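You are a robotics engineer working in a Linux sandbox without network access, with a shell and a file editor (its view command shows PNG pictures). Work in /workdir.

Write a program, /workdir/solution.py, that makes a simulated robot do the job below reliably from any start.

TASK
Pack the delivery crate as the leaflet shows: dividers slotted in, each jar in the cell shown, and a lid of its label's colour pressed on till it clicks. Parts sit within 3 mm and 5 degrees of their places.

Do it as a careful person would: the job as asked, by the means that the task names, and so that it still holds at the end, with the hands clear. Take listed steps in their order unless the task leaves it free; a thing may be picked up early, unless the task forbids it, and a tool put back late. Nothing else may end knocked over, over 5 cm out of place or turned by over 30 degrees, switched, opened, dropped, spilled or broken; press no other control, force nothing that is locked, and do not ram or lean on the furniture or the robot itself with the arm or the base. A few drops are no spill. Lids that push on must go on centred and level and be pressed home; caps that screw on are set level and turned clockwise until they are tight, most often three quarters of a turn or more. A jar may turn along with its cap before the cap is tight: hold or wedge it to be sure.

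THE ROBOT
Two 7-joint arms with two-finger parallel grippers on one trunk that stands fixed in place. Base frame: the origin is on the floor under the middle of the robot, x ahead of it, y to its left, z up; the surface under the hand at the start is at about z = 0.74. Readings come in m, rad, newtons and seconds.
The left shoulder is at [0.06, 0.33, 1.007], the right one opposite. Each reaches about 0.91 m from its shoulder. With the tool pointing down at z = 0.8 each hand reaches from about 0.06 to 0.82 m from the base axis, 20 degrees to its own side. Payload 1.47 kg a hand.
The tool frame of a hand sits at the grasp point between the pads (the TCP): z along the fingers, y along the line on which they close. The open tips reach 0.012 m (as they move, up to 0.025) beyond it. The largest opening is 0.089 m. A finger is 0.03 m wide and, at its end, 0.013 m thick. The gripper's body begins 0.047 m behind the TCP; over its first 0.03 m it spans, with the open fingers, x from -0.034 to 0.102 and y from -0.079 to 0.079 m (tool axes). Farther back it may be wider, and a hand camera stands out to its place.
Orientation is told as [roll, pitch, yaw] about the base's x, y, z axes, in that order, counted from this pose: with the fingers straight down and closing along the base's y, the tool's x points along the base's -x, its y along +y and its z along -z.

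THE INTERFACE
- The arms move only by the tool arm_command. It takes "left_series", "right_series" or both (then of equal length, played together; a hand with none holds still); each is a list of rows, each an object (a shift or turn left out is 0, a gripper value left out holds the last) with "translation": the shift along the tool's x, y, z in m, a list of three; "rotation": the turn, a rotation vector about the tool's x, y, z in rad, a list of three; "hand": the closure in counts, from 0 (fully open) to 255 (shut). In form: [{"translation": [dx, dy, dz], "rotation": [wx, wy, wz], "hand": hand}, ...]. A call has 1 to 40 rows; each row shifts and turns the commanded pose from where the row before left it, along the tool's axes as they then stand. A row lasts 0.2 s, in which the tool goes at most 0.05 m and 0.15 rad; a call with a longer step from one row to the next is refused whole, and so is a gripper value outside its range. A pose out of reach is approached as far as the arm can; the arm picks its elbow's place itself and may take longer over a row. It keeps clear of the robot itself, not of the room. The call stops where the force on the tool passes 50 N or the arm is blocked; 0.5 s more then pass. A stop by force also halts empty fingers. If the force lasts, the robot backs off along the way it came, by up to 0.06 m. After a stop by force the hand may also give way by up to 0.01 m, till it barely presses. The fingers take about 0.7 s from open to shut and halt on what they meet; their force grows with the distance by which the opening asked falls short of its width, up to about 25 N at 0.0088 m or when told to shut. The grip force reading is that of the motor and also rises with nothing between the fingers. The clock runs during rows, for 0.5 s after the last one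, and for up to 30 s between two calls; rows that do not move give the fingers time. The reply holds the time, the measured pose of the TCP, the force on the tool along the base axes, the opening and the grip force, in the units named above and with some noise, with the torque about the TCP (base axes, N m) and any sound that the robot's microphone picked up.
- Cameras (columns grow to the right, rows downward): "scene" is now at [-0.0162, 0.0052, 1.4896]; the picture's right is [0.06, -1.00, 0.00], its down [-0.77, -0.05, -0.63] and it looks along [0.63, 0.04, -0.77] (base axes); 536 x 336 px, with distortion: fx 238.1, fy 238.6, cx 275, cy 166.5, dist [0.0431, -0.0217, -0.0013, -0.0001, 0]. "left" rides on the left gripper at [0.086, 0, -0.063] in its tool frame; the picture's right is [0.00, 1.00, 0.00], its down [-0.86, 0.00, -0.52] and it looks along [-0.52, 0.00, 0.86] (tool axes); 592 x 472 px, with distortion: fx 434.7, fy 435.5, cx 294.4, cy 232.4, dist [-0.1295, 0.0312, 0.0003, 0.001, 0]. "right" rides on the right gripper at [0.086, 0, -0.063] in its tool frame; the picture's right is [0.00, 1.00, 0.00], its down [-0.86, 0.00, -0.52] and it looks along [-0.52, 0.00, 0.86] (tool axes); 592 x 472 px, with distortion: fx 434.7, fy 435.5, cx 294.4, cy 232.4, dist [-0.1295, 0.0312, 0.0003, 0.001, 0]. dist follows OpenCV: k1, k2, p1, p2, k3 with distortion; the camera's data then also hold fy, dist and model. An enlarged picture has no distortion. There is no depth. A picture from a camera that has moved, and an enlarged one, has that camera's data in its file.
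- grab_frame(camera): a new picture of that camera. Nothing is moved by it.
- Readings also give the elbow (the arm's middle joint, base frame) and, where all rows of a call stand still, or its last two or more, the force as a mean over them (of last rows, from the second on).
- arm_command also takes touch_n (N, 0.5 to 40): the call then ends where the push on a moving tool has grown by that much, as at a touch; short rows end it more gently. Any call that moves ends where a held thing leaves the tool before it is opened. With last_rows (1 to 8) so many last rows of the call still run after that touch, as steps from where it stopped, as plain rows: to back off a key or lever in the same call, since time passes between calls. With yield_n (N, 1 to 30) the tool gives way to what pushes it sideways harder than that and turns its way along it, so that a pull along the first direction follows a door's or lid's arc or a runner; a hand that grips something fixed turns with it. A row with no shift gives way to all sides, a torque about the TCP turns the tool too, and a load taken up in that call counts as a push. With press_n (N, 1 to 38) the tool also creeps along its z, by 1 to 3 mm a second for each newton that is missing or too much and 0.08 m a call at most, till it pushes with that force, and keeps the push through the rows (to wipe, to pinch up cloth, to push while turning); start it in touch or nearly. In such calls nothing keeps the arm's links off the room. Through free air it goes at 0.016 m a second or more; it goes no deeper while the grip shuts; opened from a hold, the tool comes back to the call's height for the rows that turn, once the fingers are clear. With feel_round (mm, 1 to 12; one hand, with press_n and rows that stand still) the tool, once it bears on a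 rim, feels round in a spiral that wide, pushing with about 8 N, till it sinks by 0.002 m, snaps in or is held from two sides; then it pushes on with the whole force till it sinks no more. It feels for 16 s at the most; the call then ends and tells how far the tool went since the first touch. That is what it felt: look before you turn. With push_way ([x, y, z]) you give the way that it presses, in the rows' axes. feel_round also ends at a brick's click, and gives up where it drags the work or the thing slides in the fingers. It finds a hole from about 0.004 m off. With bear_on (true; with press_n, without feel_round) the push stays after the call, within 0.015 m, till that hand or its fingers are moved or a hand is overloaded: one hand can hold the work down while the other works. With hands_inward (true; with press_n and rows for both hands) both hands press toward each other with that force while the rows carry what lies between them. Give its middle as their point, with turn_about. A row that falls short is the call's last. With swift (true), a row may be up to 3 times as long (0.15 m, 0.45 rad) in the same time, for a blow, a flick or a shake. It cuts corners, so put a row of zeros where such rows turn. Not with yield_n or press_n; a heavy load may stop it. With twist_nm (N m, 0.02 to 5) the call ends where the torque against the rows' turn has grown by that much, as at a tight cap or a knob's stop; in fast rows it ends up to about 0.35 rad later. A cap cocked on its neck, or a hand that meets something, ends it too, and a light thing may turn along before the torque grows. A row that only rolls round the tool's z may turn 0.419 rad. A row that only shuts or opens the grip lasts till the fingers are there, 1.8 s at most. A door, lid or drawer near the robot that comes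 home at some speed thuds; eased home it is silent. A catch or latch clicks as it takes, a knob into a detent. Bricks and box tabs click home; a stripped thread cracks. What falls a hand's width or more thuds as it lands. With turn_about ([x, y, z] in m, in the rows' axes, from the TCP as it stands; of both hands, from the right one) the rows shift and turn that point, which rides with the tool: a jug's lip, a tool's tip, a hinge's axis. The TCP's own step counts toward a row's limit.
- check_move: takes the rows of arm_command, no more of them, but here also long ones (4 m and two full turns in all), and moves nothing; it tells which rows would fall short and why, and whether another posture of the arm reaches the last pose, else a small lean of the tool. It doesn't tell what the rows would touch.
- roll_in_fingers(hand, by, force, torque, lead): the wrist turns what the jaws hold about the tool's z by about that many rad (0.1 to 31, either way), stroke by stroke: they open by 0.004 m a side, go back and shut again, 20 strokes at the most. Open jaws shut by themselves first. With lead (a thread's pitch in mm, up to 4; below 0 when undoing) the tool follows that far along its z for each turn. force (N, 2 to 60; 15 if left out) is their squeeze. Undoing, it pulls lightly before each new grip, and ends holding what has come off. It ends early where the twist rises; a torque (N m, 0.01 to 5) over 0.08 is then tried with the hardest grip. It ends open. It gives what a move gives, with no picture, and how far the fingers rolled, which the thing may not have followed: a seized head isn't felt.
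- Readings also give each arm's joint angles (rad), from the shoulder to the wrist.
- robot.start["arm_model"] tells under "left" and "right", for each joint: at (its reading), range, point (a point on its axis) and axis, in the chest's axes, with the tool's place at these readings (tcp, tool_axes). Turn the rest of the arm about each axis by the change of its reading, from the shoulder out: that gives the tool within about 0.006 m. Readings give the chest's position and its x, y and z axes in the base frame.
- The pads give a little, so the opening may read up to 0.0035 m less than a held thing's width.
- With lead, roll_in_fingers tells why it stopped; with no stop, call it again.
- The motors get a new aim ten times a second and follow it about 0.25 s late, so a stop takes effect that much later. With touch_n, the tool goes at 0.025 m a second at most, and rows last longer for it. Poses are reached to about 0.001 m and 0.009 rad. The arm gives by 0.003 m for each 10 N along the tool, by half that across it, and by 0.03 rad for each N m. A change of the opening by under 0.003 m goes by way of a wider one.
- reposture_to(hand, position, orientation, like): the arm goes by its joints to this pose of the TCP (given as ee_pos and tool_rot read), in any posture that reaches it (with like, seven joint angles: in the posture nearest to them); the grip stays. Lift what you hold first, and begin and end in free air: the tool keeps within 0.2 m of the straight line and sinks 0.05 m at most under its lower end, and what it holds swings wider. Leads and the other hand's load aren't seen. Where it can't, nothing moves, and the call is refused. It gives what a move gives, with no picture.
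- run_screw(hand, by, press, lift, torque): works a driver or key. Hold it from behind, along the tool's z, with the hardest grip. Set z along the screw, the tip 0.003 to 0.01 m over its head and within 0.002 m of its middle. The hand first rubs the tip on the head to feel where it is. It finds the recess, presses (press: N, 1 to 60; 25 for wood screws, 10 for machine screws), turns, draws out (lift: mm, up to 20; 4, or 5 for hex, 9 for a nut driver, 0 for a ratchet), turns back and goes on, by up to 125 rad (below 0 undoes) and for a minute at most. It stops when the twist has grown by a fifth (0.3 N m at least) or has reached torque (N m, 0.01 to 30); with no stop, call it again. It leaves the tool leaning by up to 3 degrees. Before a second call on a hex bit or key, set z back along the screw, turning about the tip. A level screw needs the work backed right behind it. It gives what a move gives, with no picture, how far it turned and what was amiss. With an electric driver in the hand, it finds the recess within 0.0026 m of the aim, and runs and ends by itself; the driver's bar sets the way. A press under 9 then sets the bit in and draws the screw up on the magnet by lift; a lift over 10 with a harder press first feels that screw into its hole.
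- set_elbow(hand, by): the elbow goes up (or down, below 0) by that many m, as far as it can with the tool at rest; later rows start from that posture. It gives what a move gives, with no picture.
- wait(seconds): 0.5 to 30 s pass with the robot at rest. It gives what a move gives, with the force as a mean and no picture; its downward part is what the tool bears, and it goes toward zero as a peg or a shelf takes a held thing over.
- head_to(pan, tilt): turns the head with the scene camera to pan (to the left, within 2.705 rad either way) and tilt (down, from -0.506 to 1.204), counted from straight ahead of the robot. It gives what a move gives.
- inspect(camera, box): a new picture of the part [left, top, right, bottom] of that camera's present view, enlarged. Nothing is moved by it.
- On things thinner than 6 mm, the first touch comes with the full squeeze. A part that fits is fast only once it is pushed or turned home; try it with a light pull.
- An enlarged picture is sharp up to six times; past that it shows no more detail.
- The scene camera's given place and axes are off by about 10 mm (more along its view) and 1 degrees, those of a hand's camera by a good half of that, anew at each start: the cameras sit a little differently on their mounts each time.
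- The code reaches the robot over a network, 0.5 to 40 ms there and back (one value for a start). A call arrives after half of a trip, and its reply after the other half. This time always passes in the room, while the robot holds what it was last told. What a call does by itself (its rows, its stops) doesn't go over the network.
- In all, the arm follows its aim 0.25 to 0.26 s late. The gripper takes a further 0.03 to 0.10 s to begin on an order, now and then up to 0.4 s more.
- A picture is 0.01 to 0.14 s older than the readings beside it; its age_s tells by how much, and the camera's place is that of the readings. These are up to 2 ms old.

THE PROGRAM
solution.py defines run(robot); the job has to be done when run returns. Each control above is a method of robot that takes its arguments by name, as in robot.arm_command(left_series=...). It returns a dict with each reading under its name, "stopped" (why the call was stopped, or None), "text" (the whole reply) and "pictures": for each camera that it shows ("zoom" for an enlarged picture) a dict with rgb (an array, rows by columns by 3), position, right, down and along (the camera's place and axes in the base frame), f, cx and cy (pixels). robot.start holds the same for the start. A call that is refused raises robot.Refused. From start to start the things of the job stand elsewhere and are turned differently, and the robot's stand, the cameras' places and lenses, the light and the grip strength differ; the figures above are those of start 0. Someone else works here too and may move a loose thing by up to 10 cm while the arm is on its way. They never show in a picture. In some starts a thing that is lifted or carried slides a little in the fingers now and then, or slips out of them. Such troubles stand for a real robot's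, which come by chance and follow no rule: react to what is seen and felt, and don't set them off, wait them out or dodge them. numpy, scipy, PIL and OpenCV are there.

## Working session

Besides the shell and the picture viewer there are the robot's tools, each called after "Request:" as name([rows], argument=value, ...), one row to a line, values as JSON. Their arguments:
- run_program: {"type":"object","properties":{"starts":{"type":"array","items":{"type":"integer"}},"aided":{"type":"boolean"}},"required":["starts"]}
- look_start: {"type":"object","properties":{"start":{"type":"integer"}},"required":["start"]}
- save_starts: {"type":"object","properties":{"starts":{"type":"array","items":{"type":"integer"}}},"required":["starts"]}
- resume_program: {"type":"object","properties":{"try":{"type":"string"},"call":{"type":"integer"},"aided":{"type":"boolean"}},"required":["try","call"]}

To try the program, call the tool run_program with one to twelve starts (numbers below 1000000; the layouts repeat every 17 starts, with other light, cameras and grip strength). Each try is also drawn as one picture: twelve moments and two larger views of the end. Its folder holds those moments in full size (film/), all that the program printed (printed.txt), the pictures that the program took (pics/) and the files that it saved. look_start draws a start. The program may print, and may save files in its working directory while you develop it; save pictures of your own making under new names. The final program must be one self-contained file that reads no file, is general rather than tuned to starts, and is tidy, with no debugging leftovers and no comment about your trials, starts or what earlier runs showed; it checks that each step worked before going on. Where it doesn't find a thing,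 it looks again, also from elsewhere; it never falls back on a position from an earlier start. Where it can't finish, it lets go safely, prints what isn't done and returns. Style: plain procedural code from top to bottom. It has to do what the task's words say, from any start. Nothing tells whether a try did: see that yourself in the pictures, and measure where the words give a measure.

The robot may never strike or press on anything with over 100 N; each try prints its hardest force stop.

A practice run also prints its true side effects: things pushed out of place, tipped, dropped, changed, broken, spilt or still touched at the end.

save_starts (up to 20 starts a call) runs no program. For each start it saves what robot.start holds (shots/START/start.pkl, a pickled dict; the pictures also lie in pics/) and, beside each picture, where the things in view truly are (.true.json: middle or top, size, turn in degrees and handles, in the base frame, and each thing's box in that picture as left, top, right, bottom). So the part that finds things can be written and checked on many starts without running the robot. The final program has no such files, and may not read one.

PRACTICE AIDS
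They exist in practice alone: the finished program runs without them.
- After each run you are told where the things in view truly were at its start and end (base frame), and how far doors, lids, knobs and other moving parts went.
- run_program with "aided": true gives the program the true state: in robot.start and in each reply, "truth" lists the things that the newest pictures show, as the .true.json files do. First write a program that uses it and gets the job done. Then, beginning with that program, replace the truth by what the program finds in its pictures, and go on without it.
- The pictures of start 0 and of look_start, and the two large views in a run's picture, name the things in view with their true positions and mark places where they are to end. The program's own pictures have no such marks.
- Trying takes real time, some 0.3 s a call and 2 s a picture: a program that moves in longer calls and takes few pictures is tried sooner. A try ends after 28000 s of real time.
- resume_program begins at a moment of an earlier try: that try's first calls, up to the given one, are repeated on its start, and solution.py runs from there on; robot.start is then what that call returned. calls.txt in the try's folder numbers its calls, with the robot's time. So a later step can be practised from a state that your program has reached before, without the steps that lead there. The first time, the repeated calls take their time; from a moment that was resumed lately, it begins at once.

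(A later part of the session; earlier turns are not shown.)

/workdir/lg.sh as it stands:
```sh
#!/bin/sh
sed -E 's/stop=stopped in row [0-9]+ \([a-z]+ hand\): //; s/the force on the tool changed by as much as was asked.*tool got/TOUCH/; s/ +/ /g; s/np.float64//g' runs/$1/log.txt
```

Request:
run_program(starts=[102,103,104,105,107,109,111,113,114,115,116,117], aided=true)

```text
start 102: the program ran to its end; ended at 1460 s after 728 calls; force stops 0; side effects: none; picture: runs/017_start102/film.png
truly, at the start (base frame, m): delivery crate middle [0.499, -0.06, 0.759], turned -90.0 degrees; long divider middle [0.646, -0.05, 0.767], turned -90.0 degrees; short divider middle [0.682, -0.05, 0.767], turned -90.0 degrees; short divider middle [0.718, -0.05, 0.767], turned -90.0 degrees; short divider middle [0.754, -0.05, 0.767], turned -90.0 degrees; yellow label jar middle [0.735, 0.366, 0.783], turned 79.0 degrees; red label jar middle [0.486, 0.28, 0.783], turned 96.0 degrees; green label jar middle [0.714, 0.077, 0.779], turned -83.0 degrees; blue label jar middle [0.674, 0.47, 0.779], turned -47.0 degrees; green label jar middle [0.61, 0.278, 0.783], turned 160.0 degrees; yellow label jar middle [0.7, 0.265, 0.783], turned -65.0 degrees; blue label jar middle [0.71, 0.186, 0.783], turned -95.0 degrees; red label jar middle [0.455, 0.449, 0.779], turned 95.0 degrees; yellow jar lid middle [0.471, -0.337, 0.751], turned -179.0 degrees; red jar lid middle [0.702, -0.188, 0.747], turned 75.0 degrees; green jar lid middle [0.626, -0.301, 0.751], turned -6.0 degrees
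truly, at the end (base frame, m): delivery crate middle [0.499, -0.06, 0.759], turned -90.0 degrees; long divider middle [0.499, -0.06, 0.769], turned -90.0 degrees; short divider middle [0.499, 0.01, 0.769], turned 180.0 degrees; short divider middle [0.499, -0.059, 0.769], turned 180.0 degrees; short divider middle [0.498, -0.13, 0.769], turned -180.0 degrees; yellow label jar middle [0.462, -0.024, 0.787], turned 79.0 degrees; red label jar middle [0.464, -0.165, 0.787], turned 95.0 degrees; green label jar middle [0.464, 0.045, 0.787], turned -83.0 degrees; blue label jar middle [0.533, -0.166, 0.787], turned -48.0 degrees; green label jar middle [0.534, -0.095, 0.787], turned 154.0 degrees; yellow label jar middle [0.533, 0.045, 0.787], turned -65.0 degrees; blue label jar middle [0.463, -0.094, 0.787], turned -95.0 degrees; red label jar middle [0.533, -0.025, 0.787], turned 95.0 degrees; yellow jar lid middle [0.462, -0.024, 0.822], turned 144.0 degrees; red jar lid middle [0.533, -0.025, 0.822], turned 74.0 degrees; green jar lid middle [0.534, -0.095, 0.822], turned 4.0 degrees
The crate is packed.

start 103: the program ran to its end; ended at 1433 s after 681 calls; force stops 0; side effects: none; picture: runs/017_start103/film.png
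truly, at the start (base frame, m): delivery crate middle [0.52, -0.05, 0.759], turned -90.0 degrees; long divider middle [0.638, -0.045, 0.767], turned -93.0 degrees; short divider middle [0.674, -0.047, 0.767], turned -93.0 degrees; short divider middle [0.71, -0.049, 0.767], turned -93.0 degrees; short divider middle [0.746, -0.051, 0.767], turned -93.0 degrees; yellow label jar middle [0.737, 0.171, 0.783], turned 13.0 degrees; red label jar middle [0.48, 0.343, 0.783], turned -117.0 degrees; green label jar middle [0.812, 0.011, 0.779], turned -168.0 degrees; blue label jar middle [0.469, 0.185, 0.783], turned 88.0 degrees; green label jar middle [0.684, 0.277, 0.783], turned -101.0 degrees; yellow label jar middle [0.7, 0.368, 0.783], turned 126.0 degrees; blue label jar middle [0.51, 0.48, 0.779], turned 140.0 degrees; red label jar middle [0.685, 0.473, 0.779], turned -23.0 degrees; yellow jar lid middle [0.494, -0.432, 0.751], turned -85.0 degrees; red jar lid middle [0.747, -0.186, 0.747], turned 57.0 degrees; green jar lid middle [0.726, -0.4, 0.751], turned 27.0 degrees
truly, at the end (base frame, m): delivery crate middle [0.52, -0.05, 0.759], turned -90.0 degrees; long divider middle [0.519, -0.05, 0.769], turned -90.0 degrees; short divider middle [0.519, 0.021, 0.769], turned 180.0 degrees; short divider middle [0.519, -0.049, 0.769], turned -180.0 degrees; short divider middle [0.52, -0.119, 0.769], turned -180.0 degrees; yellow label jar middle [0.484, -0.014, 0.787], turned 9.0 degrees; red label jar middle [0.554, -0.013, 0.787], turned -117.0 degrees; green label jar middle [0.486, 0.055, 0.787], turned 102.0 degrees; blue label jar middle [0.554, -0.155, 0.787], turned 85.0 degrees; green label jar middle [0.555, -0.084, 0.787], turned -124.0 degrees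; yellow label jar middle [0.554, 0.055, 0.787], turned 126.0 degrees; blue label jar middle [0.485, -0.085, 0.787], turned 139.0 degrees; red label jar middle [0.483, -0.155, 0.787], turned -23.0 degrees; yellow jar lid middle [0.554, 0.055, 0.822], turned -78.0 degrees; red jar lid middle [0.483, -0.155, 0.822], turned 57.0 degrees; green jar lid middle [0.555, -0.084, 0.822], turned 50.0 degrees
The crate is packed.

start 104: the program ran to its end; ended at 1307 s after 659 calls; force stops 0; side effects: none; picture: runs/017_start104/film.png
truly, at the start (base frame, m): delivery crate middle [0.509, -0.009, 0.759], turned -91.0 degrees; long divider middle [0.64, 0.012, 0.767], turned -83.0 degrees; short divider middle [0.676, 0.017, 0.767], turned -83.0 degrees; short divider middle [0.712, 0.021, 0.767], turned -83.0 degrees; short divider middle [0.747, 0.026, 0.767], turned -83.0 degrees; yellow label jar middle [0.597, 0.4, 0.783], turned 58.0 degrees; red label jar middle [0.69, 0.401, 0.783], turned 93.0 degrees; green label jar middle [0.916, 0.236, 0.779], turned 174.0 degrees; blue label jar middle [0.496, 0.219, 0.783], turned -4.0 degrees; green label jar middle [0.453, 0.478, 0.779], turned 57.0 degrees; yellow label jar middle [0.7, 0.315, 0.783], turned -65.0 degrees; blue label jar middle [0.6, 0.231, 0.783], turned -115.0 degrees; red label jar middle [0.522, 0.312, 0.783], turned 92.0 degrees; yellow jar lid middle [0.5, -0.315, 0.751], turned -90.0 degrees; red jar lid middle [0.603, -0.234, 0.751], turned -138.0 degrees; green jar lid middle [0.718, -0.512, 0.747], turned -25.0 degrees
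truly, at the end (base frame, m): delivery crate middle [0.509, -0.009, 0.759], turned -91.0 degrees; long divider middle [0.509, -0.01, 0.769], turned -91.0 degrees; short divider middle [0.51, 0.06, 0.769], turned -1.0 degrees; short divider middle [0.508, -0.01, 0.769], turned -1.0 degrees; short divider middle [0.507, -0.08, 0.769], turned -1.0 degrees; yellow label jar middle [0.543, 0.095, 0.787], turned 57.0 degrees; red label jar middle [0.472, -0.114, 0.787], turned 92.0 degrees; green label jar middle [0.475, 0.096, 0.787], turned 172.0 degrees; blue label jar middle [0.543, -0.115, 0.787], turned -4.0 degrees; green label jar middle [0.543, -0.045, 0.787], turned 56.0 degrees; yellow label jar middle [0.474, 0.025, 0.787], turned -66.0 degrees; blue label jar middle [0.473, -0.045, 0.787], turned -115.0 degrees; red label jar middle [0.543, 0.025, 0.787], turned 91.0 degrees; yellow jar lid middle [0.543, 0.095, 0.822], turned -75.0 degrees; red jar lid middle [0.543, 0.025, 0.822], turned -140.0 degrees; green jar lid middle [0.475, 0.096, 0.822], turned -27.0 degrees
The crate is packed.

start 105: the program ran to its end; ended at 1290 s after 648 calls; force stops 0; side effects: none; picture: runs/017_start105/film.png
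truly, at the start (base frame, m): delivery crate middle [0.505, 0.039, 0.759], turned -88.0 degrees; long divider middle [0.646, 0.05, 0.767], turned -90.0 degrees; short divider middle [0.682, 0.05, 0.767], turned -90.0 degrees; short divider middle [0.718, 0.05, 0.767], turned -90.0 degrees; short divider middle [0.754, 0.05, 0.767], turned -90.0 degrees; yellow label jar middle [0.6, 0.365, 0.783], turned -115.0 degrees; red label jar middle [0.46, 0.562, 0.779], turned 63.0 degrees; green label jar middle [0.759, 0.197, 0.779], turned 177.0 degrees; blue label jar middle [0.505, 0.269, 0.783], turned 125.0 degrees; green label jar middle [0.644, 0.453, 0.783], turned 8.0 degrees; yellow label jar middle [0.722, 0.281, 0.783], turned 21.0 degrees; blue label jar middle [0.6, 0.281, 0.783], turned -115.0 degrees; red label jar middle [0.569, 0.465, 0.783], turned -173.0 degrees; yellow jar lid middle [0.627, -0.493, 0.747], turned 52.0 degrees; red jar lid middle [0.76, -0.08, 0.747], turned -81.0 degrees; green jar lid middle [0.689, -0.366, 0.751], turned 18.0 degrees
truly, at the end (base frame, m): delivery crate middle [0.505, 0.039, 0.759], turned -88.0 degrees; long divider middle [0.504, 0.039, 0.769], turned -88.0 degrees; short divider middle [0.501, 0.109, 0.769], turned 2.0 degrees; short divider middle [0.504, 0.039, 0.769], turned 2.0 degrees; short divider middle [0.507, -0.03, 0.769], turned 2.0 degrees; yellow label jar middle [0.535, 0.144, 0.787], turned -113.0 degrees; red label jar middle [0.538, 0.076, 0.787], turned 65.0 degrees; green label jar middle [0.465, 0.143, 0.787], turned 179.0 degrees; blue label jar middle [0.545, -0.064, 0.787], turned 149.0 degrees; green label jar middle [0.54, 0.005, 0.787], turned 11.0 degrees; yellow label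 jar middle [0.469, 0.073, 0.787], turned 23.0 degrees; blue label jar middle [0.472, 0.003, 0.787], turned -113.0 degrees; red label jar middle [0.473, -0.068, 0.787], turned -170.0 degrees; yellow jar lid middle [0.535, 0.144, 0.822], turned 46.0 degrees; red jar lid middle [0.473, -0.068, 0.822], turned -79.0 degrees; green jar lid middle [0.465, 0.143, 0.822], turned -18.0 degrees
The crate is packed.

start 107: the program ran to its end; ended at 928 s after 363 calls; force stops 0; side effects: none; picture: runs/017_start107/film.png
truly, at the start (base frame, m): delivery crate middle [0.467, 0.04, 0.759], turned -88.0 degrees; long divider middle [0.587, 0.051, 0.767], turned -87.0 degrees; short divider middle [0.623, 0.053, 0.767], turned -87.0 degrees; short divider middle [0.659, 0.055, 0.767], turned -87.0 degrees; short divider middle [0.695, 0.057, 0.767], turned -87.0 degrees; yellow label jar middle [0.82, 0.325, 0.779], turned -124.0 degrees; red label jar middle [0.521, 0.364, 0.783], turned -99.0 degrees; green label jar middle [0.77, 0.139, 0.779], turned 91.0 degrees; blue label jar middle [0.643, 0.347, 0.783], turned 88.0 degrees; green label jar middle [0.457, 0.462, 0.783], turned -66.0 degrees; yellow label jar middle [0.593, 0.451, 0.783], turned -176.0 degrees; blue label jar middle [0.55, 0.26, 0.783], turned 74.0 degrees; red label jar middle [0.685, 0.564, 0.779], turned -26.0 degrees; yellow jar lid middle [0.429, -0.191, 0.751], turned -67.0 degrees; red jar lid middle [0.759, -0.116, 0.747], turned -30.0 degrees; green jar lid middle [0.494, -0.453, 0.747], turned -137.0 degrees
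truly, at the end (base frame, m): delivery crate middle [0.466, 0.041, 0.759], turned -88.0 degrees; long divider middle [0.466, 0.041, 0.769], turned -88.0 degrees; short divider middle [0.463, 0.111, 0.769], turned 2.0 degrees; short divider middle [0.466, 0.041, 0.769], turned 2.0 degrees; short divider middle [0.468, -0.029, 0.769], turned 2.0 degrees; yellow label jar middle [0.82, 0.325, 0.779], turned -124.0 degrees; red label jar middle [0.521, 0.364, 0.783], turned -99.0 degrees; green label jar middle [0.77, 0.139, 0.779], turned 91.0 degrees; blue label jar middle [0.636, 0.339, 0.783], turned 85.0 degrees; green label jar middle [0.457, 0.462, 0.783], turned -66.0 degrees; yellow label jar middle [0.593, 0.451, 0.783], turned -176.0 degrees; blue label jar middle [0.55, 0.26, 0.783], turned 74.0 degrees; red label jar middle [0.685, 0.564, 0.779], turned -26.0 degrees; yellow jar lid middle [0.429, -0.191, 0.751], turned -67.0 degrees; red jar lid middle [0.759, -0.116, 0.747], turned -30.0 degrees; green jar lid middle [0.494, -0.453, 0.747], turned -137.0 degrees
Stopped because the jar is not to be found. Not done: the back row's blue jar, the back row's green jar, the back row's red jar, the back row's yellow jar, the back row's yellow lid, the back row's red lid, the back row's green lid, the back row's blue lid, the front row's red jar, the front row's blue jar, the front row's yellow jar, the front row's green jar, the front row's green lid, the front row's yellow lid, the front row's blue lid, the front row's red lid, the last check.

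start 109: the program ran to its end; ended at 1638 s after 810 calls; force stops 0; side effects: none; picture: runs/017_start109/film.png
truly, at the start (base frame, m): delivery crate middle [0.525, 0.043, 0.759], turned -96.0 degrees; long divider middle [0.646, 0.05, 0.767], turned -90.0 degrees; short divider middle [0.682, 0.05, 0.767], turned -90.0 degrees; short divider middle [0.718, 0.05, 0.767], turned -90.0 degrees; short divider middle [0.754, 0.05, 0.767], turned -90.0 degrees; yellow label jar middle [0.819, 0.318, 0.779], turned -162.0 degrees; red label jar middle [0.461, 0.461, 0.783], turned -42.0 degrees; green label jar middle [0.73, 0.183, 0.779], turned 95.0 degrees; blue label jar middle [0.699, 0.474, 0.783], turned -140.0 degrees; green label jar middle [0.555, 0.488, 0.783], turned 109.0 degrees; yellow label jar middle [0.609, 0.393, 0.783], turned 38.0 degrees; blue label jar middle [0.463, 0.296, 0.783], turned -47.0 degrees; red label jar middle [0.484, 0.383, 0.783], turned -89.0 degrees; yellow jar lid middle [0.521, -0.259, 0.751], turned -64.0 degrees; red jar lid middle [0.666, -0.161, 0.751], turned 71.0 degrees; green jar lid middle [0.757, -0.102, 0.747], turned 36.0 degrees
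truly, at the end (base frame, m): delivery crate middle [0.526, 0.042, 0.759], turned -95.0 degrees; long divider middle [0.526, 0.042, 0.769], turned -95.0 degrees; short divider middle [0.532, 0.111, 0.769], turned -5.0 degrees; short divider middle [0.525, 0.042, 0.769], turned -5.0 degrees; short divider middle [0.52, -0.028, 0.769], turned 175.0 degrees; yellow label jar middle [0.495, 0.081, 0.787], turned -122.0 degrees; red label jar middle [0.563, 0.072, 0.787], turned -47.0 degrees; green label jar middle [0.5, 0.149, 0.787], turned 90.0 degrees; blue label jar middle [0.487, 0.011, 0.787], turned -146.0 degrees; green label jar middle [0.557, 0.003, 0.787], turned 104.0 degrees; yellow label jar middle [0.57, 0.144, 0.787], turned 32.0 degrees; blue label jar middle [0.552, -0.066, 0.787], turned -46.0 degrees; red label jar middle [0.48, -0.06, 0.787], turned -64.0 degrees; yellow jar lid middle [0.495, 0.081, 0.822], turned -69.0 degrees; red jar lid middle [0.563, 0.072, 0.822], turned 73.0 degrees; green jar lid middle [0.5, 0.149, 0.822], turned 23.0 degrees
The crate is packed.

start 111: the program ran to its end; ended at 1846 s after 869 calls; force stops 0; side effects: none; picture: runs/017_start111/film.png
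truly, at the start (base frame, m): delivery crate middle [0.518, -0.059, 0.759], turned -90.0 degrees; long divider middle [0.646, -0.05, 0.767], turned -90.0 degrees; short divider middle [0.682, -0.05, 0.767], turned -90.0 degrees; short divider middle [0.718, -0.05, 0.767], turned -90.0 degrees; short divider middle [0.754, -0.05, 0.767], turned -90.0 degrees; yellow label jar middle [0.686, 0.365, 0.783], turned -139.0 degrees; red label jar middle [0.5, 0.349, 0.783], turned -90.0 degrees; green label jar middle [0.506, 0.445, 0.779], turned -161.0 degrees; blue label jar middle [0.656, 0.278, 0.783], turned 24.0 degrees; green label jar middle [0.81, 0.206, 0.779], turned -3.0 degrees; yellow label jar middle [0.737, 0.083, 0.779], turned 134.0 degrees; blue label jar middle [0.614, 0.159, 0.783], turned -143.0 degrees; red label jar middle [0.576, 0.336, 0.783], turned 174.0 degrees; yellow jar lid middle [0.584, -0.463, 0.751], turned -17.0 degrees; red jar lid middle [0.813, -0.273, 0.747], turned 176.0 degrees; green jar lid middle [0.729, -0.199, 0.747], turned 150.0 degrees
truly, at the end (base frame, m): delivery crate middle [0.519, -0.059, 0.759], turned -90.0 degrees; long divider middle [0.519, -0.059, 0.769], turned -90.0 degrees; short divider middle [0.518, 0.012, 0.769], turned -180.0 degrees; short divider middle [0.519, -0.059, 0.769], turned -180.0 degrees; short divider middle [0.52, -0.129, 0.769], turned -180.0 degrees; yellow label jar middle [0.553, 0.047, 0.787], turned -139.0 degrees; red label jar middle [0.554, -0.024, 0.787], turned -90.0 degrees; green label jar middle [0.554, -0.094, 0.787], turned -161.0 degrees; blue label jar middle [0.484, -0.094, 0.787], turned 24.0 degrees; green label jar middle [0.483, 0.046, 0.787], turned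 56.0 degrees; yellow label jar middle [0.483, -0.024, 0.787], turned 133.0 degrees; blue label jar middle [0.554, -0.164, 0.787], turned -145.0 degrees; red label jar middle [0.484, -0.164, 0.787], turned -179.0 degrees; yellow jar lid middle [0.553, 0.047, 0.822], turned -16.0 degrees; red jar lid middle [0.484, -0.164, 0.822], turned -155.0 degrees; green jar lid middle [0.554, -0.094, 0.822], turned 138.0 degrees
The crate is packed.

start 113: the program ran to its end; ended at 1754 s after 789 calls; force stops 0; side effects: none; picture: runs/017_start113/film.png
truly, at the start (base frame, m): delivery crate middle [0.484, 0.035, 0.759], turned -91.0 degrees; long divider middle [0.596, 0.05, 0.767], turned -90.0 degrees; short divider middle [0.632, 0.05, 0.767], turned -90.0 degrees; short divider middle [0.668, 0.05, 0.767], turned -90.0 degrees; short divider middle [0.704, 0.05, 0.767], turned -90.0 degrees; yellow label jar middle [0.633, 0.564, 0.779], turned -29.0 degrees; red label jar middle [0.442, 0.432, 0.783], turned -124.0 degrees; green label jar middle [0.54, 0.444, 0.783], turned -170.0 degrees; blue label jar middle [0.431, 0.276, 0.783], turned -61.0 degrees; green label jar middle [0.655, 0.35, 0.783], turned 119.0 degrees; yellow label jar middle [0.448, 0.579, 0.779], turned -68.0 degrees; blue label jar middle [0.548, 0.353, 0.783], turned -147.0 degrees; red label jar middle [0.64, 0.437, 0.783], turned -79.0 degrees; yellow jar lid middle [0.442, -0.255, 0.751], turned -17.0 degrees; red jar lid middle [0.628, -0.481, 0.747], turned -110.0 degrees; green jar lid middle [0.643, -0.181, 0.751], turned -44.0 degrees
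truly, at the end (base frame, m): delivery crate middle [0.484, 0.035, 0.759], turned -91.0 degrees; long divider middle [0.484, 0.035, 0.769], turned -91.0 degrees; short divider middle [0.485, 0.105, 0.769], turned -1.0 degrees; short divider middle [0.485, 0.035, 0.769], turned -1.0 degrees; short divider middle [0.484, -0.035, 0.769], turned -1.0 degrees; yellow label jar middle [0.45, 0.071, 0.787], turned -30.0 degrees; red label jar middle [0.52, 0.07, 0.787], turned -125.0 degrees; green label jar middle [0.519, -0.002, 0.787], turned -172.0 degrees; blue label jar middle [0.518, -0.07, 0.787], turned -62.0 degrees; green label jar middle [0.451, 0.141, 0.787], turned 118.0 degrees; yellow label jar middle [0.521, 0.139, 0.787], turned -70.0 degrees; blue label jar middle [0.453, 0.006, 0.787], turned -48.0 degrees; red label jar middle [0.447, -0.069, 0.787], turned -72.0 degrees; yellow jar lid middle [0.521, 0.139, 0.822], turned -11.0 degrees; red jar lid middle [0.52, 0.07, 0.822], turned -94.0 degrees; green jar lid middle [0.519, -0.002, 0.822], turned -44.0 degrees
Stopped because the lid catches on the jar's rim. Not done: the front row's blue lid, the front row's red lid, the last check.

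start 114: the program ran to its end; ended at 1515 s after 613 calls; force stops 0; side effects: none; picture: runs/017_start114/film.png
truly, at the start (base frame, m): delivery crate middle [0.513, -0.054, 0.759], turned -91.0 degrees; long divider middle [0.644, -0.045, 0.767], turned -88.0 degrees; short divider middle [0.68, -0.044, 0.767], turned -88.0 degrees; short divider middle [0.716, -0.042, 0.767], turned -88.0 degrees; short divider middle [0.752, -0.041, 0.767], turned -88.0 degrees; yellow label jar middle [0.73, 0.453, 0.779], turned -1.0 degrees; red label jar middle [0.5, 0.327, 0.783], turned 32.0 degrees; green label jar middle [0.66, 0.175, 0.783], turned -166.0 degrees; blue label jar middle [0.488, 0.466, 0.779], turned -143.0 degrees; green label jar middle [0.741, 0.349, 0.783], turned 104.0 degrees; yellow label jar middle [0.477, 0.176, 0.783], turned 140.0 degrees; blue label jar middle [0.824, 0.14, 0.779], turned -9.0 degrees; red label jar middle [0.602, 0.272, 0.783], turned 178.0 degrees; yellow jar lid middle [0.571, -0.369, 0.751], turned 8.0 degrees; red jar lid middle [0.799, -0.192, 0.747], turned 51.0 degrees; green jar lid middle [0.472, -0.456, 0.751], turned 5.0 degrees
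truly, at the end (base frame, m): delivery crate middle [0.513, -0.054, 0.759], turned -91.0 degrees; long divider middle [0.513, -0.054, 0.769], turned -91.0 degrees; short divider middle [0.514, 0.017, 0.769], turned 179.0 degrees; short divider middle [0.513, -0.053, 0.769], turned 179.0 degrees; short divider middle [0.511, -0.123, 0.769], turned 179.0 degrees; yellow label jar middle [0.478, -0.018, 0.787], turned -3.0 degrees; red label jar middle [0.549, -0.018, 0.787], turned 25.0 degrees; green label jar middle [0.547, -0.089, 0.787], turned -172.0 degrees; blue label jar middle [0.546, -0.159, 0.787], turned -144.0 degrees; green label jar middle [0.481, 0.052, 0.787], turned 13.0 degrees; yellow label jar middle [0.55, 0.052, 0.787], turned 140.0 degrees; blue label jar middle [0.477, -0.088, 0.787], turned -10.0 degrees; red label jar middle [0.477, -0.158, 0.787], turned 177.0 degrees; yellow jar lid middle [0.571, -0.369, 0.751], turned 8.0 degrees; red jar lid middle [0.799, -0.192, 0.747], turned 51.0 degrees; green jar lid middle [0.491, -0.444, 0.751], turned 3.0 degrees
Stopped because the lid cannot be passed to the other hand. Not done: the front row's green lid, the front row's yellow lid, the front row's blue lid, the front row's red lid, the last check.

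start 115: the program ran to its end; ended at 1222 s after 614 calls; force stops 0; side effects: none; picture: runs/017_start115/film.png
truly, at the start (base frame, m): delivery crate middle [0.448, -0.062, 0.759], turned -88.0 degrees; long divider middle [0.6, -0.044, 0.767], turned -99.0 degrees; short divider middle [0.635, -0.05, 0.767], turned -99.0 degrees; short divider middle [0.671, -0.056, 0.767], turned -99.0 degrees; short divider middle [0.706, -0.062, 0.767], turned -99.0 degrees; yellow label jar middle [0.672, 0.356, 0.783], turned -130.0 degrees; red label jar middle [0.449, 0.348, 0.783], turned -38.0 degrees; green label jar middle [0.632, 0.157, 0.783], turned 178.0 degrees; blue label jar middle [0.488, 0.183, 0.783], turned 141.0 degrees; green label jar middle [0.564, 0.29, 0.783], turned 137.0 degrees; yellow label jar middle [0.676, 0.252, 0.783], turned -67.0 degrees; blue label jar middle [0.627, 0.473, 0.779], turned -16.0 degrees; red label jar middle [0.477, 0.259, 0.783], turned -92.0 degrees; yellow jar lid middle [0.536, -0.374, 0.751], turned 9.0 degrees; red jar lid middle [0.77, -0.198, 0.747], turned -91.0 degrees; green jar lid middle [0.635, -0.261, 0.751], turned 82.0 degrees
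truly, at the end (base frame, m): delivery crate middle [0.448, -0.062, 0.759], turned -88.0 degrees; long divider middle [0.447, -0.062, 0.769], turned -88.0 degrees; short divider middle [0.444, 0.008, 0.769], turned -178.0 degrees; short divider middle [0.447, -0.062, 0.769], turned -178.0 degrees; short divider middle [0.45, -0.132, 0.769], turned -178.0 degrees; yellow label jar middle [0.479, 0.045, 0.787], turned -127.0 degrees; red label jar middle [0.481, -0.026, 0.787], turned -33.0 degrees; green label jar middle [0.409, 0.042, 0.787], turned -180.0 degrees; blue label jar middle [0.485, -0.165, 0.787], turned 142.0 degrees; green label jar middle [0.484, -0.096, 0.787], turned 140.0 degrees; yellow label jar middle [0.411, -0.028, 0.787], turned -65.0 degrees; blue label jar middle [0.414, -0.099, 0.787], turned -13.0 degrees; red label jar middle [0.416, -0.168, 0.787], turned -82.0 degrees; yellow jar lid middle [0.479, 0.045, 0.822], turned 4.0 degrees; red jar lid middle [0.416, -0.168, 0.822], turned -89.0 degrees; green jar lid middle [0.409, 0.042, 0.822], turned 47.0 degrees
The crate is packed.

start 116: the program ran to its end; ended at 1046 s after 476 calls; force stops 0; side effects: cr lids tipped; cr lids on the floor; cr lid3 on the floor; cr jar6 on the floor; cr lid6 on the floor; cr jar7 on the floor; picture: runs/017_start116/film.png
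truly, at the start (base frame, m): delivery crate middle [0.499, 0.017, 0.759], turned 89.0 degrees; long divider middle [0.638, 0.007, 0.767], turned -85.0 degrees; short divider middle [0.673, 0.01, 0.767], turned -85.0 degrees; short divider middle [0.709, 0.013, 0.767], turned -85.0 degrees; short divider middle [0.745, 0.016, 0.767], turned -85.0 degrees; yellow label jar middle [0.593, 0.347, 0.783], turned -163.0 degrees; red label jar middle [0.5, 0.399, 0.783], turned -90.0 degrees; green label jar middle [0.681, 0.209, 0.783], turned 163.0 degrees; blue label jar middle [0.737, 0.327, 0.783], turned 128.0 degrees; green label jar middle [0.596, 0.482, 0.779], turned 152.0 degrees; yellow label jar middle [0.76, 0.138, 0.779], turned -78.0 degrees; blue label jar middle [0.591, 0.218, 0.783], turned -64.0 degrees; red label jar middle [0.479, 0.28, 0.783], turned 66.0 degrees; yellow jar lid middle [0.5, -0.315, 0.751], turned -90.0 degrees; red jar lid middle [0.7, -0.231, 0.751], turned -90.0 degrees; green jar lid middle [0.646, -0.449, 0.752], turned 0.0 degrees
truly, at the end (base frame, m): delivery crate middle [0.465, 0.431, 0.759], turned 93.0 degrees; long divider middle [0.466, 0.43, 0.769], turned -87.0 degrees; short divider middle [0.469, 0.361, 0.769], turned 3.0 degrees; short divider middle [0.466, 0.431, 0.769], turned 3.0 degrees; short divider middle [0.462, 0.5, 0.769], turned 3.0 degrees; yellow label jar middle [0.421, 0.388, 0.791], turned 101.0 degrees; red label jar middle [0.57, 0.789, 0.783], turned -109.0 degrees; green label jar middle [0.674, 0.549, 0.783], turned 138.0 degrees; blue label jar middle [0.766, 0.613, 0.783], turned 95.0 degrees; green label jar middle [0.434, 0.459, 0.787], turned 144.0 degrees; yellow label jar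 middle [0.76, 0.138, 0.779], turned -78.0 degrees; red label jar middle [0.417, -0.167, 0.027], turned -147.0 degrees; green jar lid middle [0.145, -0.483, 0.009], turned -163.0 degrees; yellow jar lid middle [0.659, -0.532, 0.747], turned -6.0 degrees; red jar lid middle [0.793, -0.13, 0.747], turned 167.0 degrees
Stopped because the lid cannot be passed to the other hand. Not done: the back row's green lid, the back row's red lid, the back row's yellow lid, the front row's green jar, the front row's yellow jar, the front row's blue jar, the front row's red jar, the front row's red lid, the front row's blue lid, the front row's yellow lid, the front row's green lid, the last check.

start 117: the program ran to its end; ended at 1414 s after 665 calls; force stops 0; side effects: none; picture: runs/017_start117/film.png
truly, at the start (base frame, m): delivery crate middle [0.494, -0.056, 0.759], turned -89.0 degrees; long divider middle [0.646, -0.05, 0.767], turned -90.0 degrees; short divider middle [0.682, -0.05, 0.767], turned -90.0 degrees; short divider middle [0.718, -0.05, 0.767], turned -90.0 degrees; short divider middle [0.754, -0.05, 0.767], turned -90.0 degrees; yellow label jar middle [0.6, 0.265, 0.783], turned -115.0 degrees; red label jar middle [0.479, 0.346, 0.783], turned 26.0 degrees; green label jar middle [0.67, 0.347, 0.783], turned 76.0 degrees; blue label jar middle [0.714, 0.083, 0.779], turned 140.0 degrees; green label jar middle [0.571, 0.362, 0.783], turned -178.0 degrees; yellow label jar middle [0.583, 0.485, 0.779], turned -76.0 degrees; blue label jar middle [0.6, 0.181, 0.783], turned -115.0 degrees; red label jar middle [0.505, 0.237, 0.783], turned 41.0 degrees; yellow jar lid middle [0.473, -0.437, 0.751], turned 8.0 degrees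; red jar lid middle [0.769, -0.19, 0.747], turned 128.0 degrees; green jar lid middle [0.588, -0.295, 0.751], turned 40.0 degrees
truly, at the end (base frame, m): delivery crate middle [0.494, -0.056, 0.759], turned -89.0 degrees; long divider middle [0.494, -0.056, 0.769], turned -89.0 degrees; short divider middle [0.493, 0.014, 0.769], turned -179.0 degrees; short divider middle [0.495, -0.056, 0.769], turned -179.0 degrees; short divider middle [0.495, -0.127, 0.769], turned -179.0 degrees; yellow label jar middle [0.459, -0.022, 0.787], turned -114.0 degrees; red label jar middle [0.53, -0.02, 0.787], turned 27.0 degrees; green label jar middle [0.459, 0.049, 0.787], turned 77.0 degrees; blue label jar middle [0.46, -0.091, 0.787], turned 141.0 degrees; green label jar middle [0.53, -0.09, 0.787], turned -177.0 degrees; yellow label jar middle [0.528, 0.05, 0.787], turned -76.0 degrees; blue label jar middle [0.531, -0.159, 0.787], turned -114.0 degrees; red label jar middle [0.46, -0.162, 0.787], turned 50.0 degrees; yellow jar lid middle [0.459, -0.022, 0.822], turned 39.0 degrees; red jar lid middle [0.46, -0.162, 0.822], turned 137.0 degrees; green jar lid middle [0.53, -0.09, 0.822], turned 55.0 degrees
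The crate is packed.
```

```bash
cd /workdir; ./lg.sh 017_start116 | grep -E "JOB|PLACED|TROUBLE|SLIP|DROP|FINAL|moved|stray|shove|meet|aside|grasp|short|refused|CRATE|shut" | cut -c1-220 | tail -60
```

```text
 493.0 #231 stray jar [ 651.04 308.48 743.37 -0.52 -0.09 -173.8 ] [0.9 0.99 0.97 0.93 1. ] 0.18
 493.0 #231 grasp jar yellow left [651.04 308.48 813.47] lean 0 yaw 134 room 8.0
 516.4 #238 shut [-0.13 -0.67 -0.47] stop=None F=[0.13, -0.01, 0.23] T=[0.0, 0.0, -0.03] w=52.1 g=28 
 546.3 #252 short [-3.7 0.43 -2.58 0.16 -0.14 0.23] [0.478, 0.81, 0.49, 0.956, -0.234, 1.618, 0.614]
 547.8 #255 PLACED jar yellow [0.59 0.19 0.2 0. 0. ] 0.7 0.0
 554.7 #257 short [ 1.03 3.04 0.31 -0.15 0.05 -0.07] [-0.173, 0.138, 0.424, 1.92, -0.166, 1.281, -0.471]
 556.2 #259 grasp jar red left [478.96 280.22 813.2 ] lean 0 yaw 135 room 8.0
 570.7 #267 shut [ 0.08 -0.53 0.34] stop=None F=[-0.18, -0.13, -0.09] T=[-0.03, 0.01, 0.01] w=52.2 g=28 
 596.4 #281 PLACED jar red [-0.14 -0.46 0.11 -0. 0. ] 0.5 0.0
 604.0 #283 short [ 1.91 -0.52 3.12 0.04 -0.14 -0.11] [-0.349, 0.517, 0.298, 1.393, -0.309, 1.396, -0.789]
 605.6 #285 grasp jar green left [596.88 481.12 812.23] lean 0 yaw 135 room 8.0
 620.0 #293 shut [ 0.56 -1.26 -0.12] stop=None F=[-0.02, 0.1, 0.18] T=[0.01, 0.04, -0.02] w=51.4 g=27 
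 627.9 #296 short [ 1.82 1.33 2.29 -0.23 -0.18 -0.11] [-0.023, 0.148, 0.646, 2.026, -0.103, 0.998, -0.124]
 651.0 #310 PLACED jar green [ 0.05 -0.87 0.11 0. -0. ] 0.9 0.0
 657.6 #312 short [ 1.65 0.98 -2.63 0. -0.08 -0.08] [-0.016, 0.628, 0.463, 1.262, -0.346, 1.51, -0.335]
 659.2 #314 grasp jar blue left [590.98 217.83 813.86] lean 0 yaw 135 room 8.0
 673.8 #322 shut [ 0.16 -0.49 0.94] stop=None F=[0.09, 0.33, 0.23] T=[0.0, -0.04, 0.02] w=52.0 g=28 
 677.5 #324 SLIP jar [566.48 192.74 851.31 -0.05 -0.27 -0.71] the held thing left the tool; the commanded pose is now the measured one F=[-0.4, -2.8, 0.8] T=[0.23, 0.01, 0.03] w=0.1 g=18 {'heard': 'thud'}
 677.5 #324 TROUBLE it slipped out of the fingers stopped in row 3 (left hand): the held thing left the tool; the commanded pose is now the measured one thud
 691.5 #332 short [-1.94 -0.89 -2.13 -0.07 0.15 0.11] [-0.295, -0.072, 0.349, 1.89, 0.026, 1.321, -1.522]
 703.4 #339 short [-2.83 2.99 -0.09 0.08 0.14 0.08] [-0.557, -0.084, 0.6, 1.89, 0.051, 1.325, -1.543]
 712.6 #345 short [-3.8 0.12 0.86 0.26 0.09 -0.04] [-0.803, -0.602, 0.091, 2.337, 0.054, 1.412, -2.307]
 714.1 #346 stray places jar [ 804. -300.] [585. 211.] [586. 212.] [411. 497.] [ 826. -520.] [ 925. -178.] [ 847. -516.] [566. 193.]
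 749.0 #349 short [-2.59 -1.51 -1.86 -0.07 -0.24 0.02] [-0.122, 0.066, 0.534, 1.948, -0.185, 1.089, -1.864]
 755.4 #353 short [ 2.94 1.36 0.64 0.19 0.07 -0.14] [-0.183, 0.141, 0.38, 1.836, 0.077, 1.052, -0.805]
 763.8 #359 stray jar [ 590.29 214.1 834.64 -178.3 -19.84 0.19] [0.79 0.84 0.7 0.93 0.99] 0.02
 763.8 #359 stray jar [590. 215.03 743.64 0.6 0.12 12.7 ] [0.79 0.84 0.7 0.93 0.99] 0.21
 763.8 #359 grasp jar blue left [590. 215.03 813.74] lean 0 yaw 133 room 8.0
 787.4 #366 shut [-0.1 0.16 0.15] stop=None F=[-0.04, 0.03, -0.03] T=[-0.04, -0.02, 0.04] w=50.6 g=28 
 792.3 #370 moved [ -0.04 -0.03 -16.84 0.47 0.47 -0. ] [0.81 1. ] [0.38 0.29]
 815.6 #383 PLACED jar blue [-0.01 -0.55 0.14 -0. 0. ] 0.6 0.0
 829.7 #386 short [-2.92 0.3 -1.29 0.19 0.15 -0.02] [-0.26, 0.668, 0.628, 1.372, -0.473, 1.422, -0.37]
 831.3 #388 grasp lid blue right [ 606.08 -289.34 767.76] lean 0 yaw -135 room 8.0
 846.9 #396 shut [-0.22 -2.01 0.87] stop=None F=[0.07, -0.25, 0.06] T=[-0.02, -0.01, 0.03] w=54.8 g=28 
 854.4 #399 short [ 0.45 -2.85 -1.23 0.04 -0.13 -0.2 ] [0.262, 0.668, 0.757, 1.553, -0.496, 1.121, 0.227]
 878.1 #416 PLACED lid blue [ 0.18 -0.52 0.12 -0. -0. ] 0.6 0.0
 889.0 #418 grasp lid green right [ 645.1 -448.33 767.1 ] lean 0 yaw -143 room 8.0
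 905.1 #426 shut [ 0.31 0.27 -0.02] stop=None F=[-0.22, 1.01, 0.18] T=[0.01, -0.02, -0.01] w=54.7 g=28 
 913.5 #429 short [ 0.67 1.31 3.09 -0.16 0.17 -0.05] [0.113, 0.497, 0.754, 1.778, -0.391, 1.026, 0.372]
 915.0 #432 moved [-1.11 -0.67 3.12 -3.6 4.82 -0. ] [0.49] [0.21]
 921.2 #434 TROUBLE something is in the lid's way stopped in row 4 (right hand): TOUCH snapthud, thud, thud
 927.1 #436 short [-2.4 -0.84 3.51 0. -0. -0.11] [-0.731, -0.188, 0.433, 2.34, 0.211, 0.92, -1.065]
 933.6 #441 moved [ 3.23 -7.82 0.01 0. 0. 0. ] [0.66 0.74] [0.2 0.22]
 944.1 #444 short [-0.59 -3.17 -2.09 0.06 -0.26 0.32] [-0.052, 0.442, 0.871, 1.955, -0.459, 0.826, 0.274]
 945.6 #447 moved [-1.42 -1.39 -1.58 -9.14 9.31 0.04] [0.54] [0.46]
 951.4 #449 TROUBLE something is in the lid's way stopped in row 3 (right hand): TOUCH snapthud, thud, thud
 956.3 #451 short [ 1.59 3.87 -0.81 0. -0.16 -0.16] [-2.058, 0.97, 1.848, 2.4, -0.791, 0.979, -0.499]
 964.0 #455 short [-4.05 0.6 -0.82 -0.01 -0.09 -0.11] [0.084, 0.48, 0.606, 1.504, -0.188, 1.433, 0.442]
 976.0 #461 short [-1.64 -6.73 4.17 1.03 0.66 -1.68] [-0.354, 0.372, 1.093, 2.206, -0.654, 0.464, 0.461]
 977.6 #464 moved [-6.58 -6.32 4.19 -5.83 6.06 0.17] [0.42] [0.04]
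 977.6 #464 TROUBLE the crate is not where it was None snapthud, thud, thud
 985.8 #466 short [14. 9.39 12.52 -1.57 -1.08 2.15] [-2.014, 0.937, 1.857, 2.351, -0.75, 0.99, -0.534]
 987.5 #468 moved [-8. -2.03 0. 0. -0. -0.19] [0.15] [0.11]
 987.5 #468 CRATE NOW [449.26 145.11 740. -0. -0. 90.82]
 987.5 #468 TROUBLE the crate is not where it was None snapthud, thud, thud
 987.5 #469 CRATE NOW [465.48 431.32 740. -0. 0. 92.85]
 987.5 #469 TROUBLE the lid cannot be passed to the other hand None snapthud, thud, thud
 987.5 #470 TROUBLE the lid cannot be passed to the other hand None snapthud, thud, thud
 987.5 #471 TROUBLE the lid cannot be passed to the other hand None snapthud, thud, thud
 987.5 #471 TROUBLE there is no room for the hand None snapthud, thud, thud
```

View /workdir/runs/017_start116/film.png

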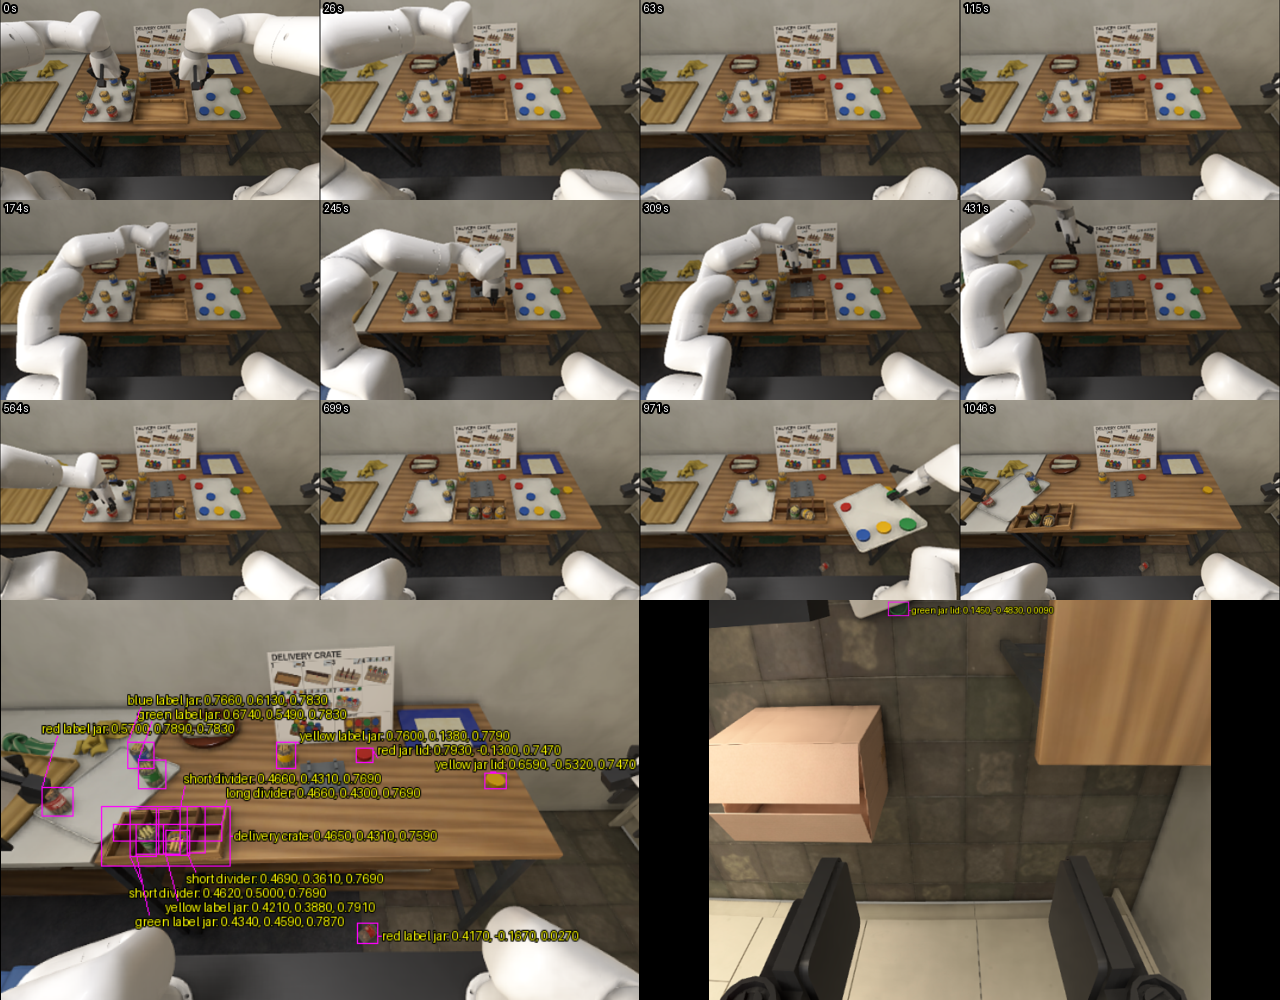

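```bash
cd /workdir && ./lg.sh 016_start14 | grep -vE "found|short" | cut -c1-200 | sed -n '8,40p'; echo; ./lg.sh 014_start48 | grep -E "grasp lid|shut|TROUBLE" | tail -8 | cut -c1-200; echo; ./lg.sh 017_start116 | awk '$1>884 && $1<925' | cut -c1-200; sed -n '/^#426 /,/^#431 /p' runs/017_start116/text.txt | cut -c1-700 | grep -vE "^ *$" | head -40
```

```text
 60.3 #35 tray left [606.95 313.95 740. -0. 0. -0.15] 0.92
 60.3 #36 tray right [ 607.46 -317.93 740. -0. -0. -0.19] 0.91
 114.5 #46 tray [-1.15 0.7 0.01] [1. 1. 0. 1. 1. 0. 0.]
 114.5 #46 tray [-1.87 2.69 0.15] [1. 0. 0.5 0. 0. 1. 0.83]
 114.5 #46 JOB corner
 114.5 #46 worst green [ 471. -400. 742. 0. 0. 0.] -inf
 147.3 #48 thing lid [ 0.77 2.73 0.86 -0.11 0.55 0. ] [0.89] z 742.9
 147.3 #48 tray [ 0.58 -0.13 -0.08] [1.]
 147.3 #48 shove lid [ 471.77 -397.27 742.86 -0.11 0.55 0. ] [ 1. 0. -0.] right [ 423.27 -397.25 755.13] 0.0
 165.7 #52 from [ -0.49 -0.29 -11.37 0.19 0.28 -0.29] stop=None F=[-0.7, 0.9, 0.2] T=[-0.03, -0.02, 0.02] w=0.0 g=20 
 167.1 #53 shoved [ 2.41 0.11 -11.87 0.08 0.23 -0.17] TOUCH F=[-0.5, -0.4, -0.2] T=[-0.04, -0.01, 0.02] w=0.0 g=20 
 176.8 #57 thing lid [ 2.95 0.13 0.55 0.4 -0.05 -0. ] [0.95] z 743.4
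 176.8 #57 tray [2.29 0.29 0.22] [1.]
 176.8 #57 shove lid [ 474.72 -397.13 743.41 0.29 0.5 -0. ] [ 1. 0. -0.] right [ 426.22 -397.17 755.68] 0.0
 195.0 #61 from [ 0.06 -0.17 -10.51 0.18 -0.18 0.34] stop=None F=[0.6, -0.6, 0.0] T=[0.01, 0.0, 0.01] w=0.1 g=20 
 196.3 #62 shoved [ 1.96 -0.07 -10.71 0.18 -0.18 0.34] TOUCH F=[0.1, -0.3, 0.0] T=[0.03, 0.0, 0.02] w=0.1 g=21 
 206.3 #66 thing lid [ 2.87 0.02 0.16 0.18 -0.05 -0. ] [0.93] z 743.6
 206.3 #66 tray [2.32 0.51 0.26] [1.]
 206.3 #66 shove lid [ 477.59 -397.12 743.57 0.47 0.45 -0. ] [ 0.97 0.26 -0. ] right [ 430.87 -409.93 755.88] 8.537736462515939e-07
 222.2 #70 rests [ 0.59 -0.47 -2.73 -0.23 -0.24 0.12] TOUCH F=[0.8, -0.5, 0.4] T=[0.01, -0.04, 0.02] w=0.0 g=22 
 223.0 #71 from [ 0.09 -0.17 -1.83 -0.12 -0.21 0.12] stop=None F=[0.6, 0.7, 0.0] T=[0.03, 0.02, 0.0] w=0.0 g=23 
 224.7 #72 shoved [ 7.59 1.13 -2.33 -0.12 -0.21 0.12] TOUCH F=[0.0, 0.7, 0.1] T=[0.02, 0.0, -0.03] w=0.0 g=23 
 232.5 #76 thing lid [ 1.95 0.66 -0.04 0.46 -0.06 -0. ] [0.89] z 743.5
 232.5 #76 tray [ 0.31 -0.46 0.02] [1.]
 232.5 #76 grasp lid green right [ 481.09 -396.04 767.03] lean 0 yaw -180 room 2.2
 240.9 #80 thing lid [ 0.44 -0.23 0.71 -0.2 0.02 0. ] [0.86] z 744.2
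 248.1 #84 shut [-0.05 -0.03 -0.04] stop=None F=[-0.05, 0.12, -0.07] T=[-0.02, -0.01, -0.02] w=54.3 g=27 
 250.8 #85 aside [ 576.5 -380.25 744. 0. 0. 0. ]
 265.3 #90 down [ 0.13 -0.05 0.04 0.08 0.23 0.11] False True tool got F=[0.5, 0.0, 0.1] T=[0.0, 0.01, 0.02] w=54.3 g=28 
 269.4 #92 JOB 4
 278.4 #95 thing jar [-0.44 -0.63 1.56 -0. -0. 0. ] [1.] z 743.6
 278.4 #95 grasp jar yellow left [593.56 346.37 813.66] lean 0 yaw 135 room 8.0
 285.9 #99 thing jar [ 0.01 -0.67 1.51 -0. -0. 0. ] [1.] z 745.1

1765.3 #986 TROUBLE the lid is not where it was None snap
1780.1 #993 TROUBLE the lid is not where it was None snap
1845.2 #1025 TROUBLE the lid is not where it was None snap
1903.3 #1053 TROUBLE the lid is not where it was None snap
1917.6 #1060 TROUBLE the lid is not where it was None snap
1979.3 #1088 TROUBLE the lid is not where it was None snap
2032.8 #1112 grasp lid yellow right [ 464.05 -255.03 765.64] lean 0 yaw -90
2043.5 #1116 TROUBLE the lid is not where it was None snap

 889.0 #418 thing lid [-2.9 2.67 1.6 0.03 -0.01 -0. ] [0.85] z 743.6
 889.0 #418 tray [-0.26 -0.22 0.07] [0.93]
 889.0 #418 grasp lid green right [ 645.1 -448.33 767.1 ] lean 0 yaw -143 room 8.0
 898.0 #422 thing lid [0.87 0.41 1.51 0.1 0.05 0. ] [0.86] z 745.1
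 905.1 #426 shut [ 0.31 0.27 -0.02] stop=None F=[-0.22, 1.01, 0.18] T=[0.01, -0.02, -0.01] w=54.7 g=28 
 913.5 #429 short [ 0.67 1.31 3.09 -0.16 0.17 -0.05] [0.113, 0.497, 0.754, 1.778, -0.391, 1.026, 0.372]
 915.0 #432 moved [-1.11 -0.67 3.12 -3.6 4.82 -0. ] [0.49] [0.21]
 915.0 #432 held [-0.75 -0.66 3.14 -3.8 4.95 0. ] [0.49]
 915.0 #432 crate [ 0.16 0.29 -0.14] [0.33 0.57]
 921.2 #434 TROUBLE something is in the lid's way stopped in row 4 (right hand): TOUCH snapthud, thud, thud
#426 arm_command {'right_series': 3} 
 clock: 905.1
left_ee_pos: [0.3007, 0.5186, 1.0521]
left_tool_rot: [0.0, -0.002, 1.567]
left_contact_force: [0.4, -0.6, 0.4]
left_mean force: [0.07, -0.05, 0.14]
left_torque: [0.02, 0.02, 0.0]
left_width: 0.0888
left_grip_force: 0.1
left_joint angles: [-0.305, -0.623, -0.265, 2.33, -0.155, 1.419, -2.073]
left_elbow: [-0.0663, 0.305, 1.2758]
right_ee_pos: [0.6466, -0.4483, 0.7687]
right_tool_rot: [0.002, 0.0, -2.486]
right_contact_force: [0.5, 2.4, 0.7]
right_mean force: [-0.22, 1.01, 0.18]
right_torque: [0.01, -0.02, -0.01]
right_width: 0.0547
right_grip_force: 28.1
right_joint angles: [-0.604, 0.749, 0.489, 1.658, -0.442, 0.845, -0.585]
right_elbow: [0.2672, -0.4419, 1.1909]
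right joints allow a turn about the tool's z of: [4.363, -2.793]
chest position: [-0.0001, 0.0001, 1.007]
chest axes: [[1.0, 0.0, 0.0], [0.0, 1.0, -0.0001], [0.0, 0.0001, 1.0]]
head pan, tilt: [-0.003, 0.876]
#427 arm_command {'right_series': 10} 
 clock: 907.6
left_ee_pos: [0.3008, 0.5185, 1.0521]
left_tool_rot: [0.0, -0.002, 1.567]
left_contact_force: [0.5, -0.3, -0.3]
left_torque: [0.01, -0.04, -0.02]
left_width: 0.0888
left_grip_force: 0.0
left_joint angles: [-0.305, -0.623, -0.265, 2.33, -0.155, 1.419, -2.073]
left_elbow: [-0.0663, 0.305, 1.2758]
right_ee_pos: [0.6454, -0.4509, 0.8734]
right_tool_rot: [0.0, 0.0, -2.486]
right_contact_force: [-0.1, 0.8, -3.4]
right_torque: [-0.48, -0.2, 0.02]
right_width: 0.0549
right_grip_force: 28.1
```

```bash
cd /workdir && cat sh2.py; python3 sh2.py 017_start116 1 2 417-432
```

```text
# python3 sh2.py RUN scale cols call call ...   shows views by call number with known things drawn
from lo import *
import re; N=[int(n) for c in sys.argv[4:] for n in re.findall(r'\d+',c)]; S=shots(sys.argv[1],min(N),max(N)); ims=[];labs=[]
calls=[c for c in sys.argv[4:]]
for s in S:
    if str(s[6]) in calls or str(s[6])+'d' in calls or any('-' in c and int(c.split('-')[0])<=s[6]<=int(c.split('-')[1]) for c in calls):
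        known.update(pickle.loads(s[4])); known['reading']=s[2]; v=make_view(*s[:3]); im=s[0]['rgb'][...,::-1].copy()
        if str(s[6])+'d' in calls:
            for t in known['things']:
                if t['kind']=='leaflet': continue
                p=held_pose() if known['held'] and known['held']['thing'] is t else t['pose']
                try: draw(im,v,crate_shape if t['kind']=='crate' else KINDS[t['kind']]['shape'],p,bl=solids(p,t))
                except Exception as e: print(e)
        ims.append(im); labs.append('%d %s'%(s[6],s[3]))
mont(ims,int(sys.argv[3]),'tmp/a.png',float(sys.argv[2]),labs)
```

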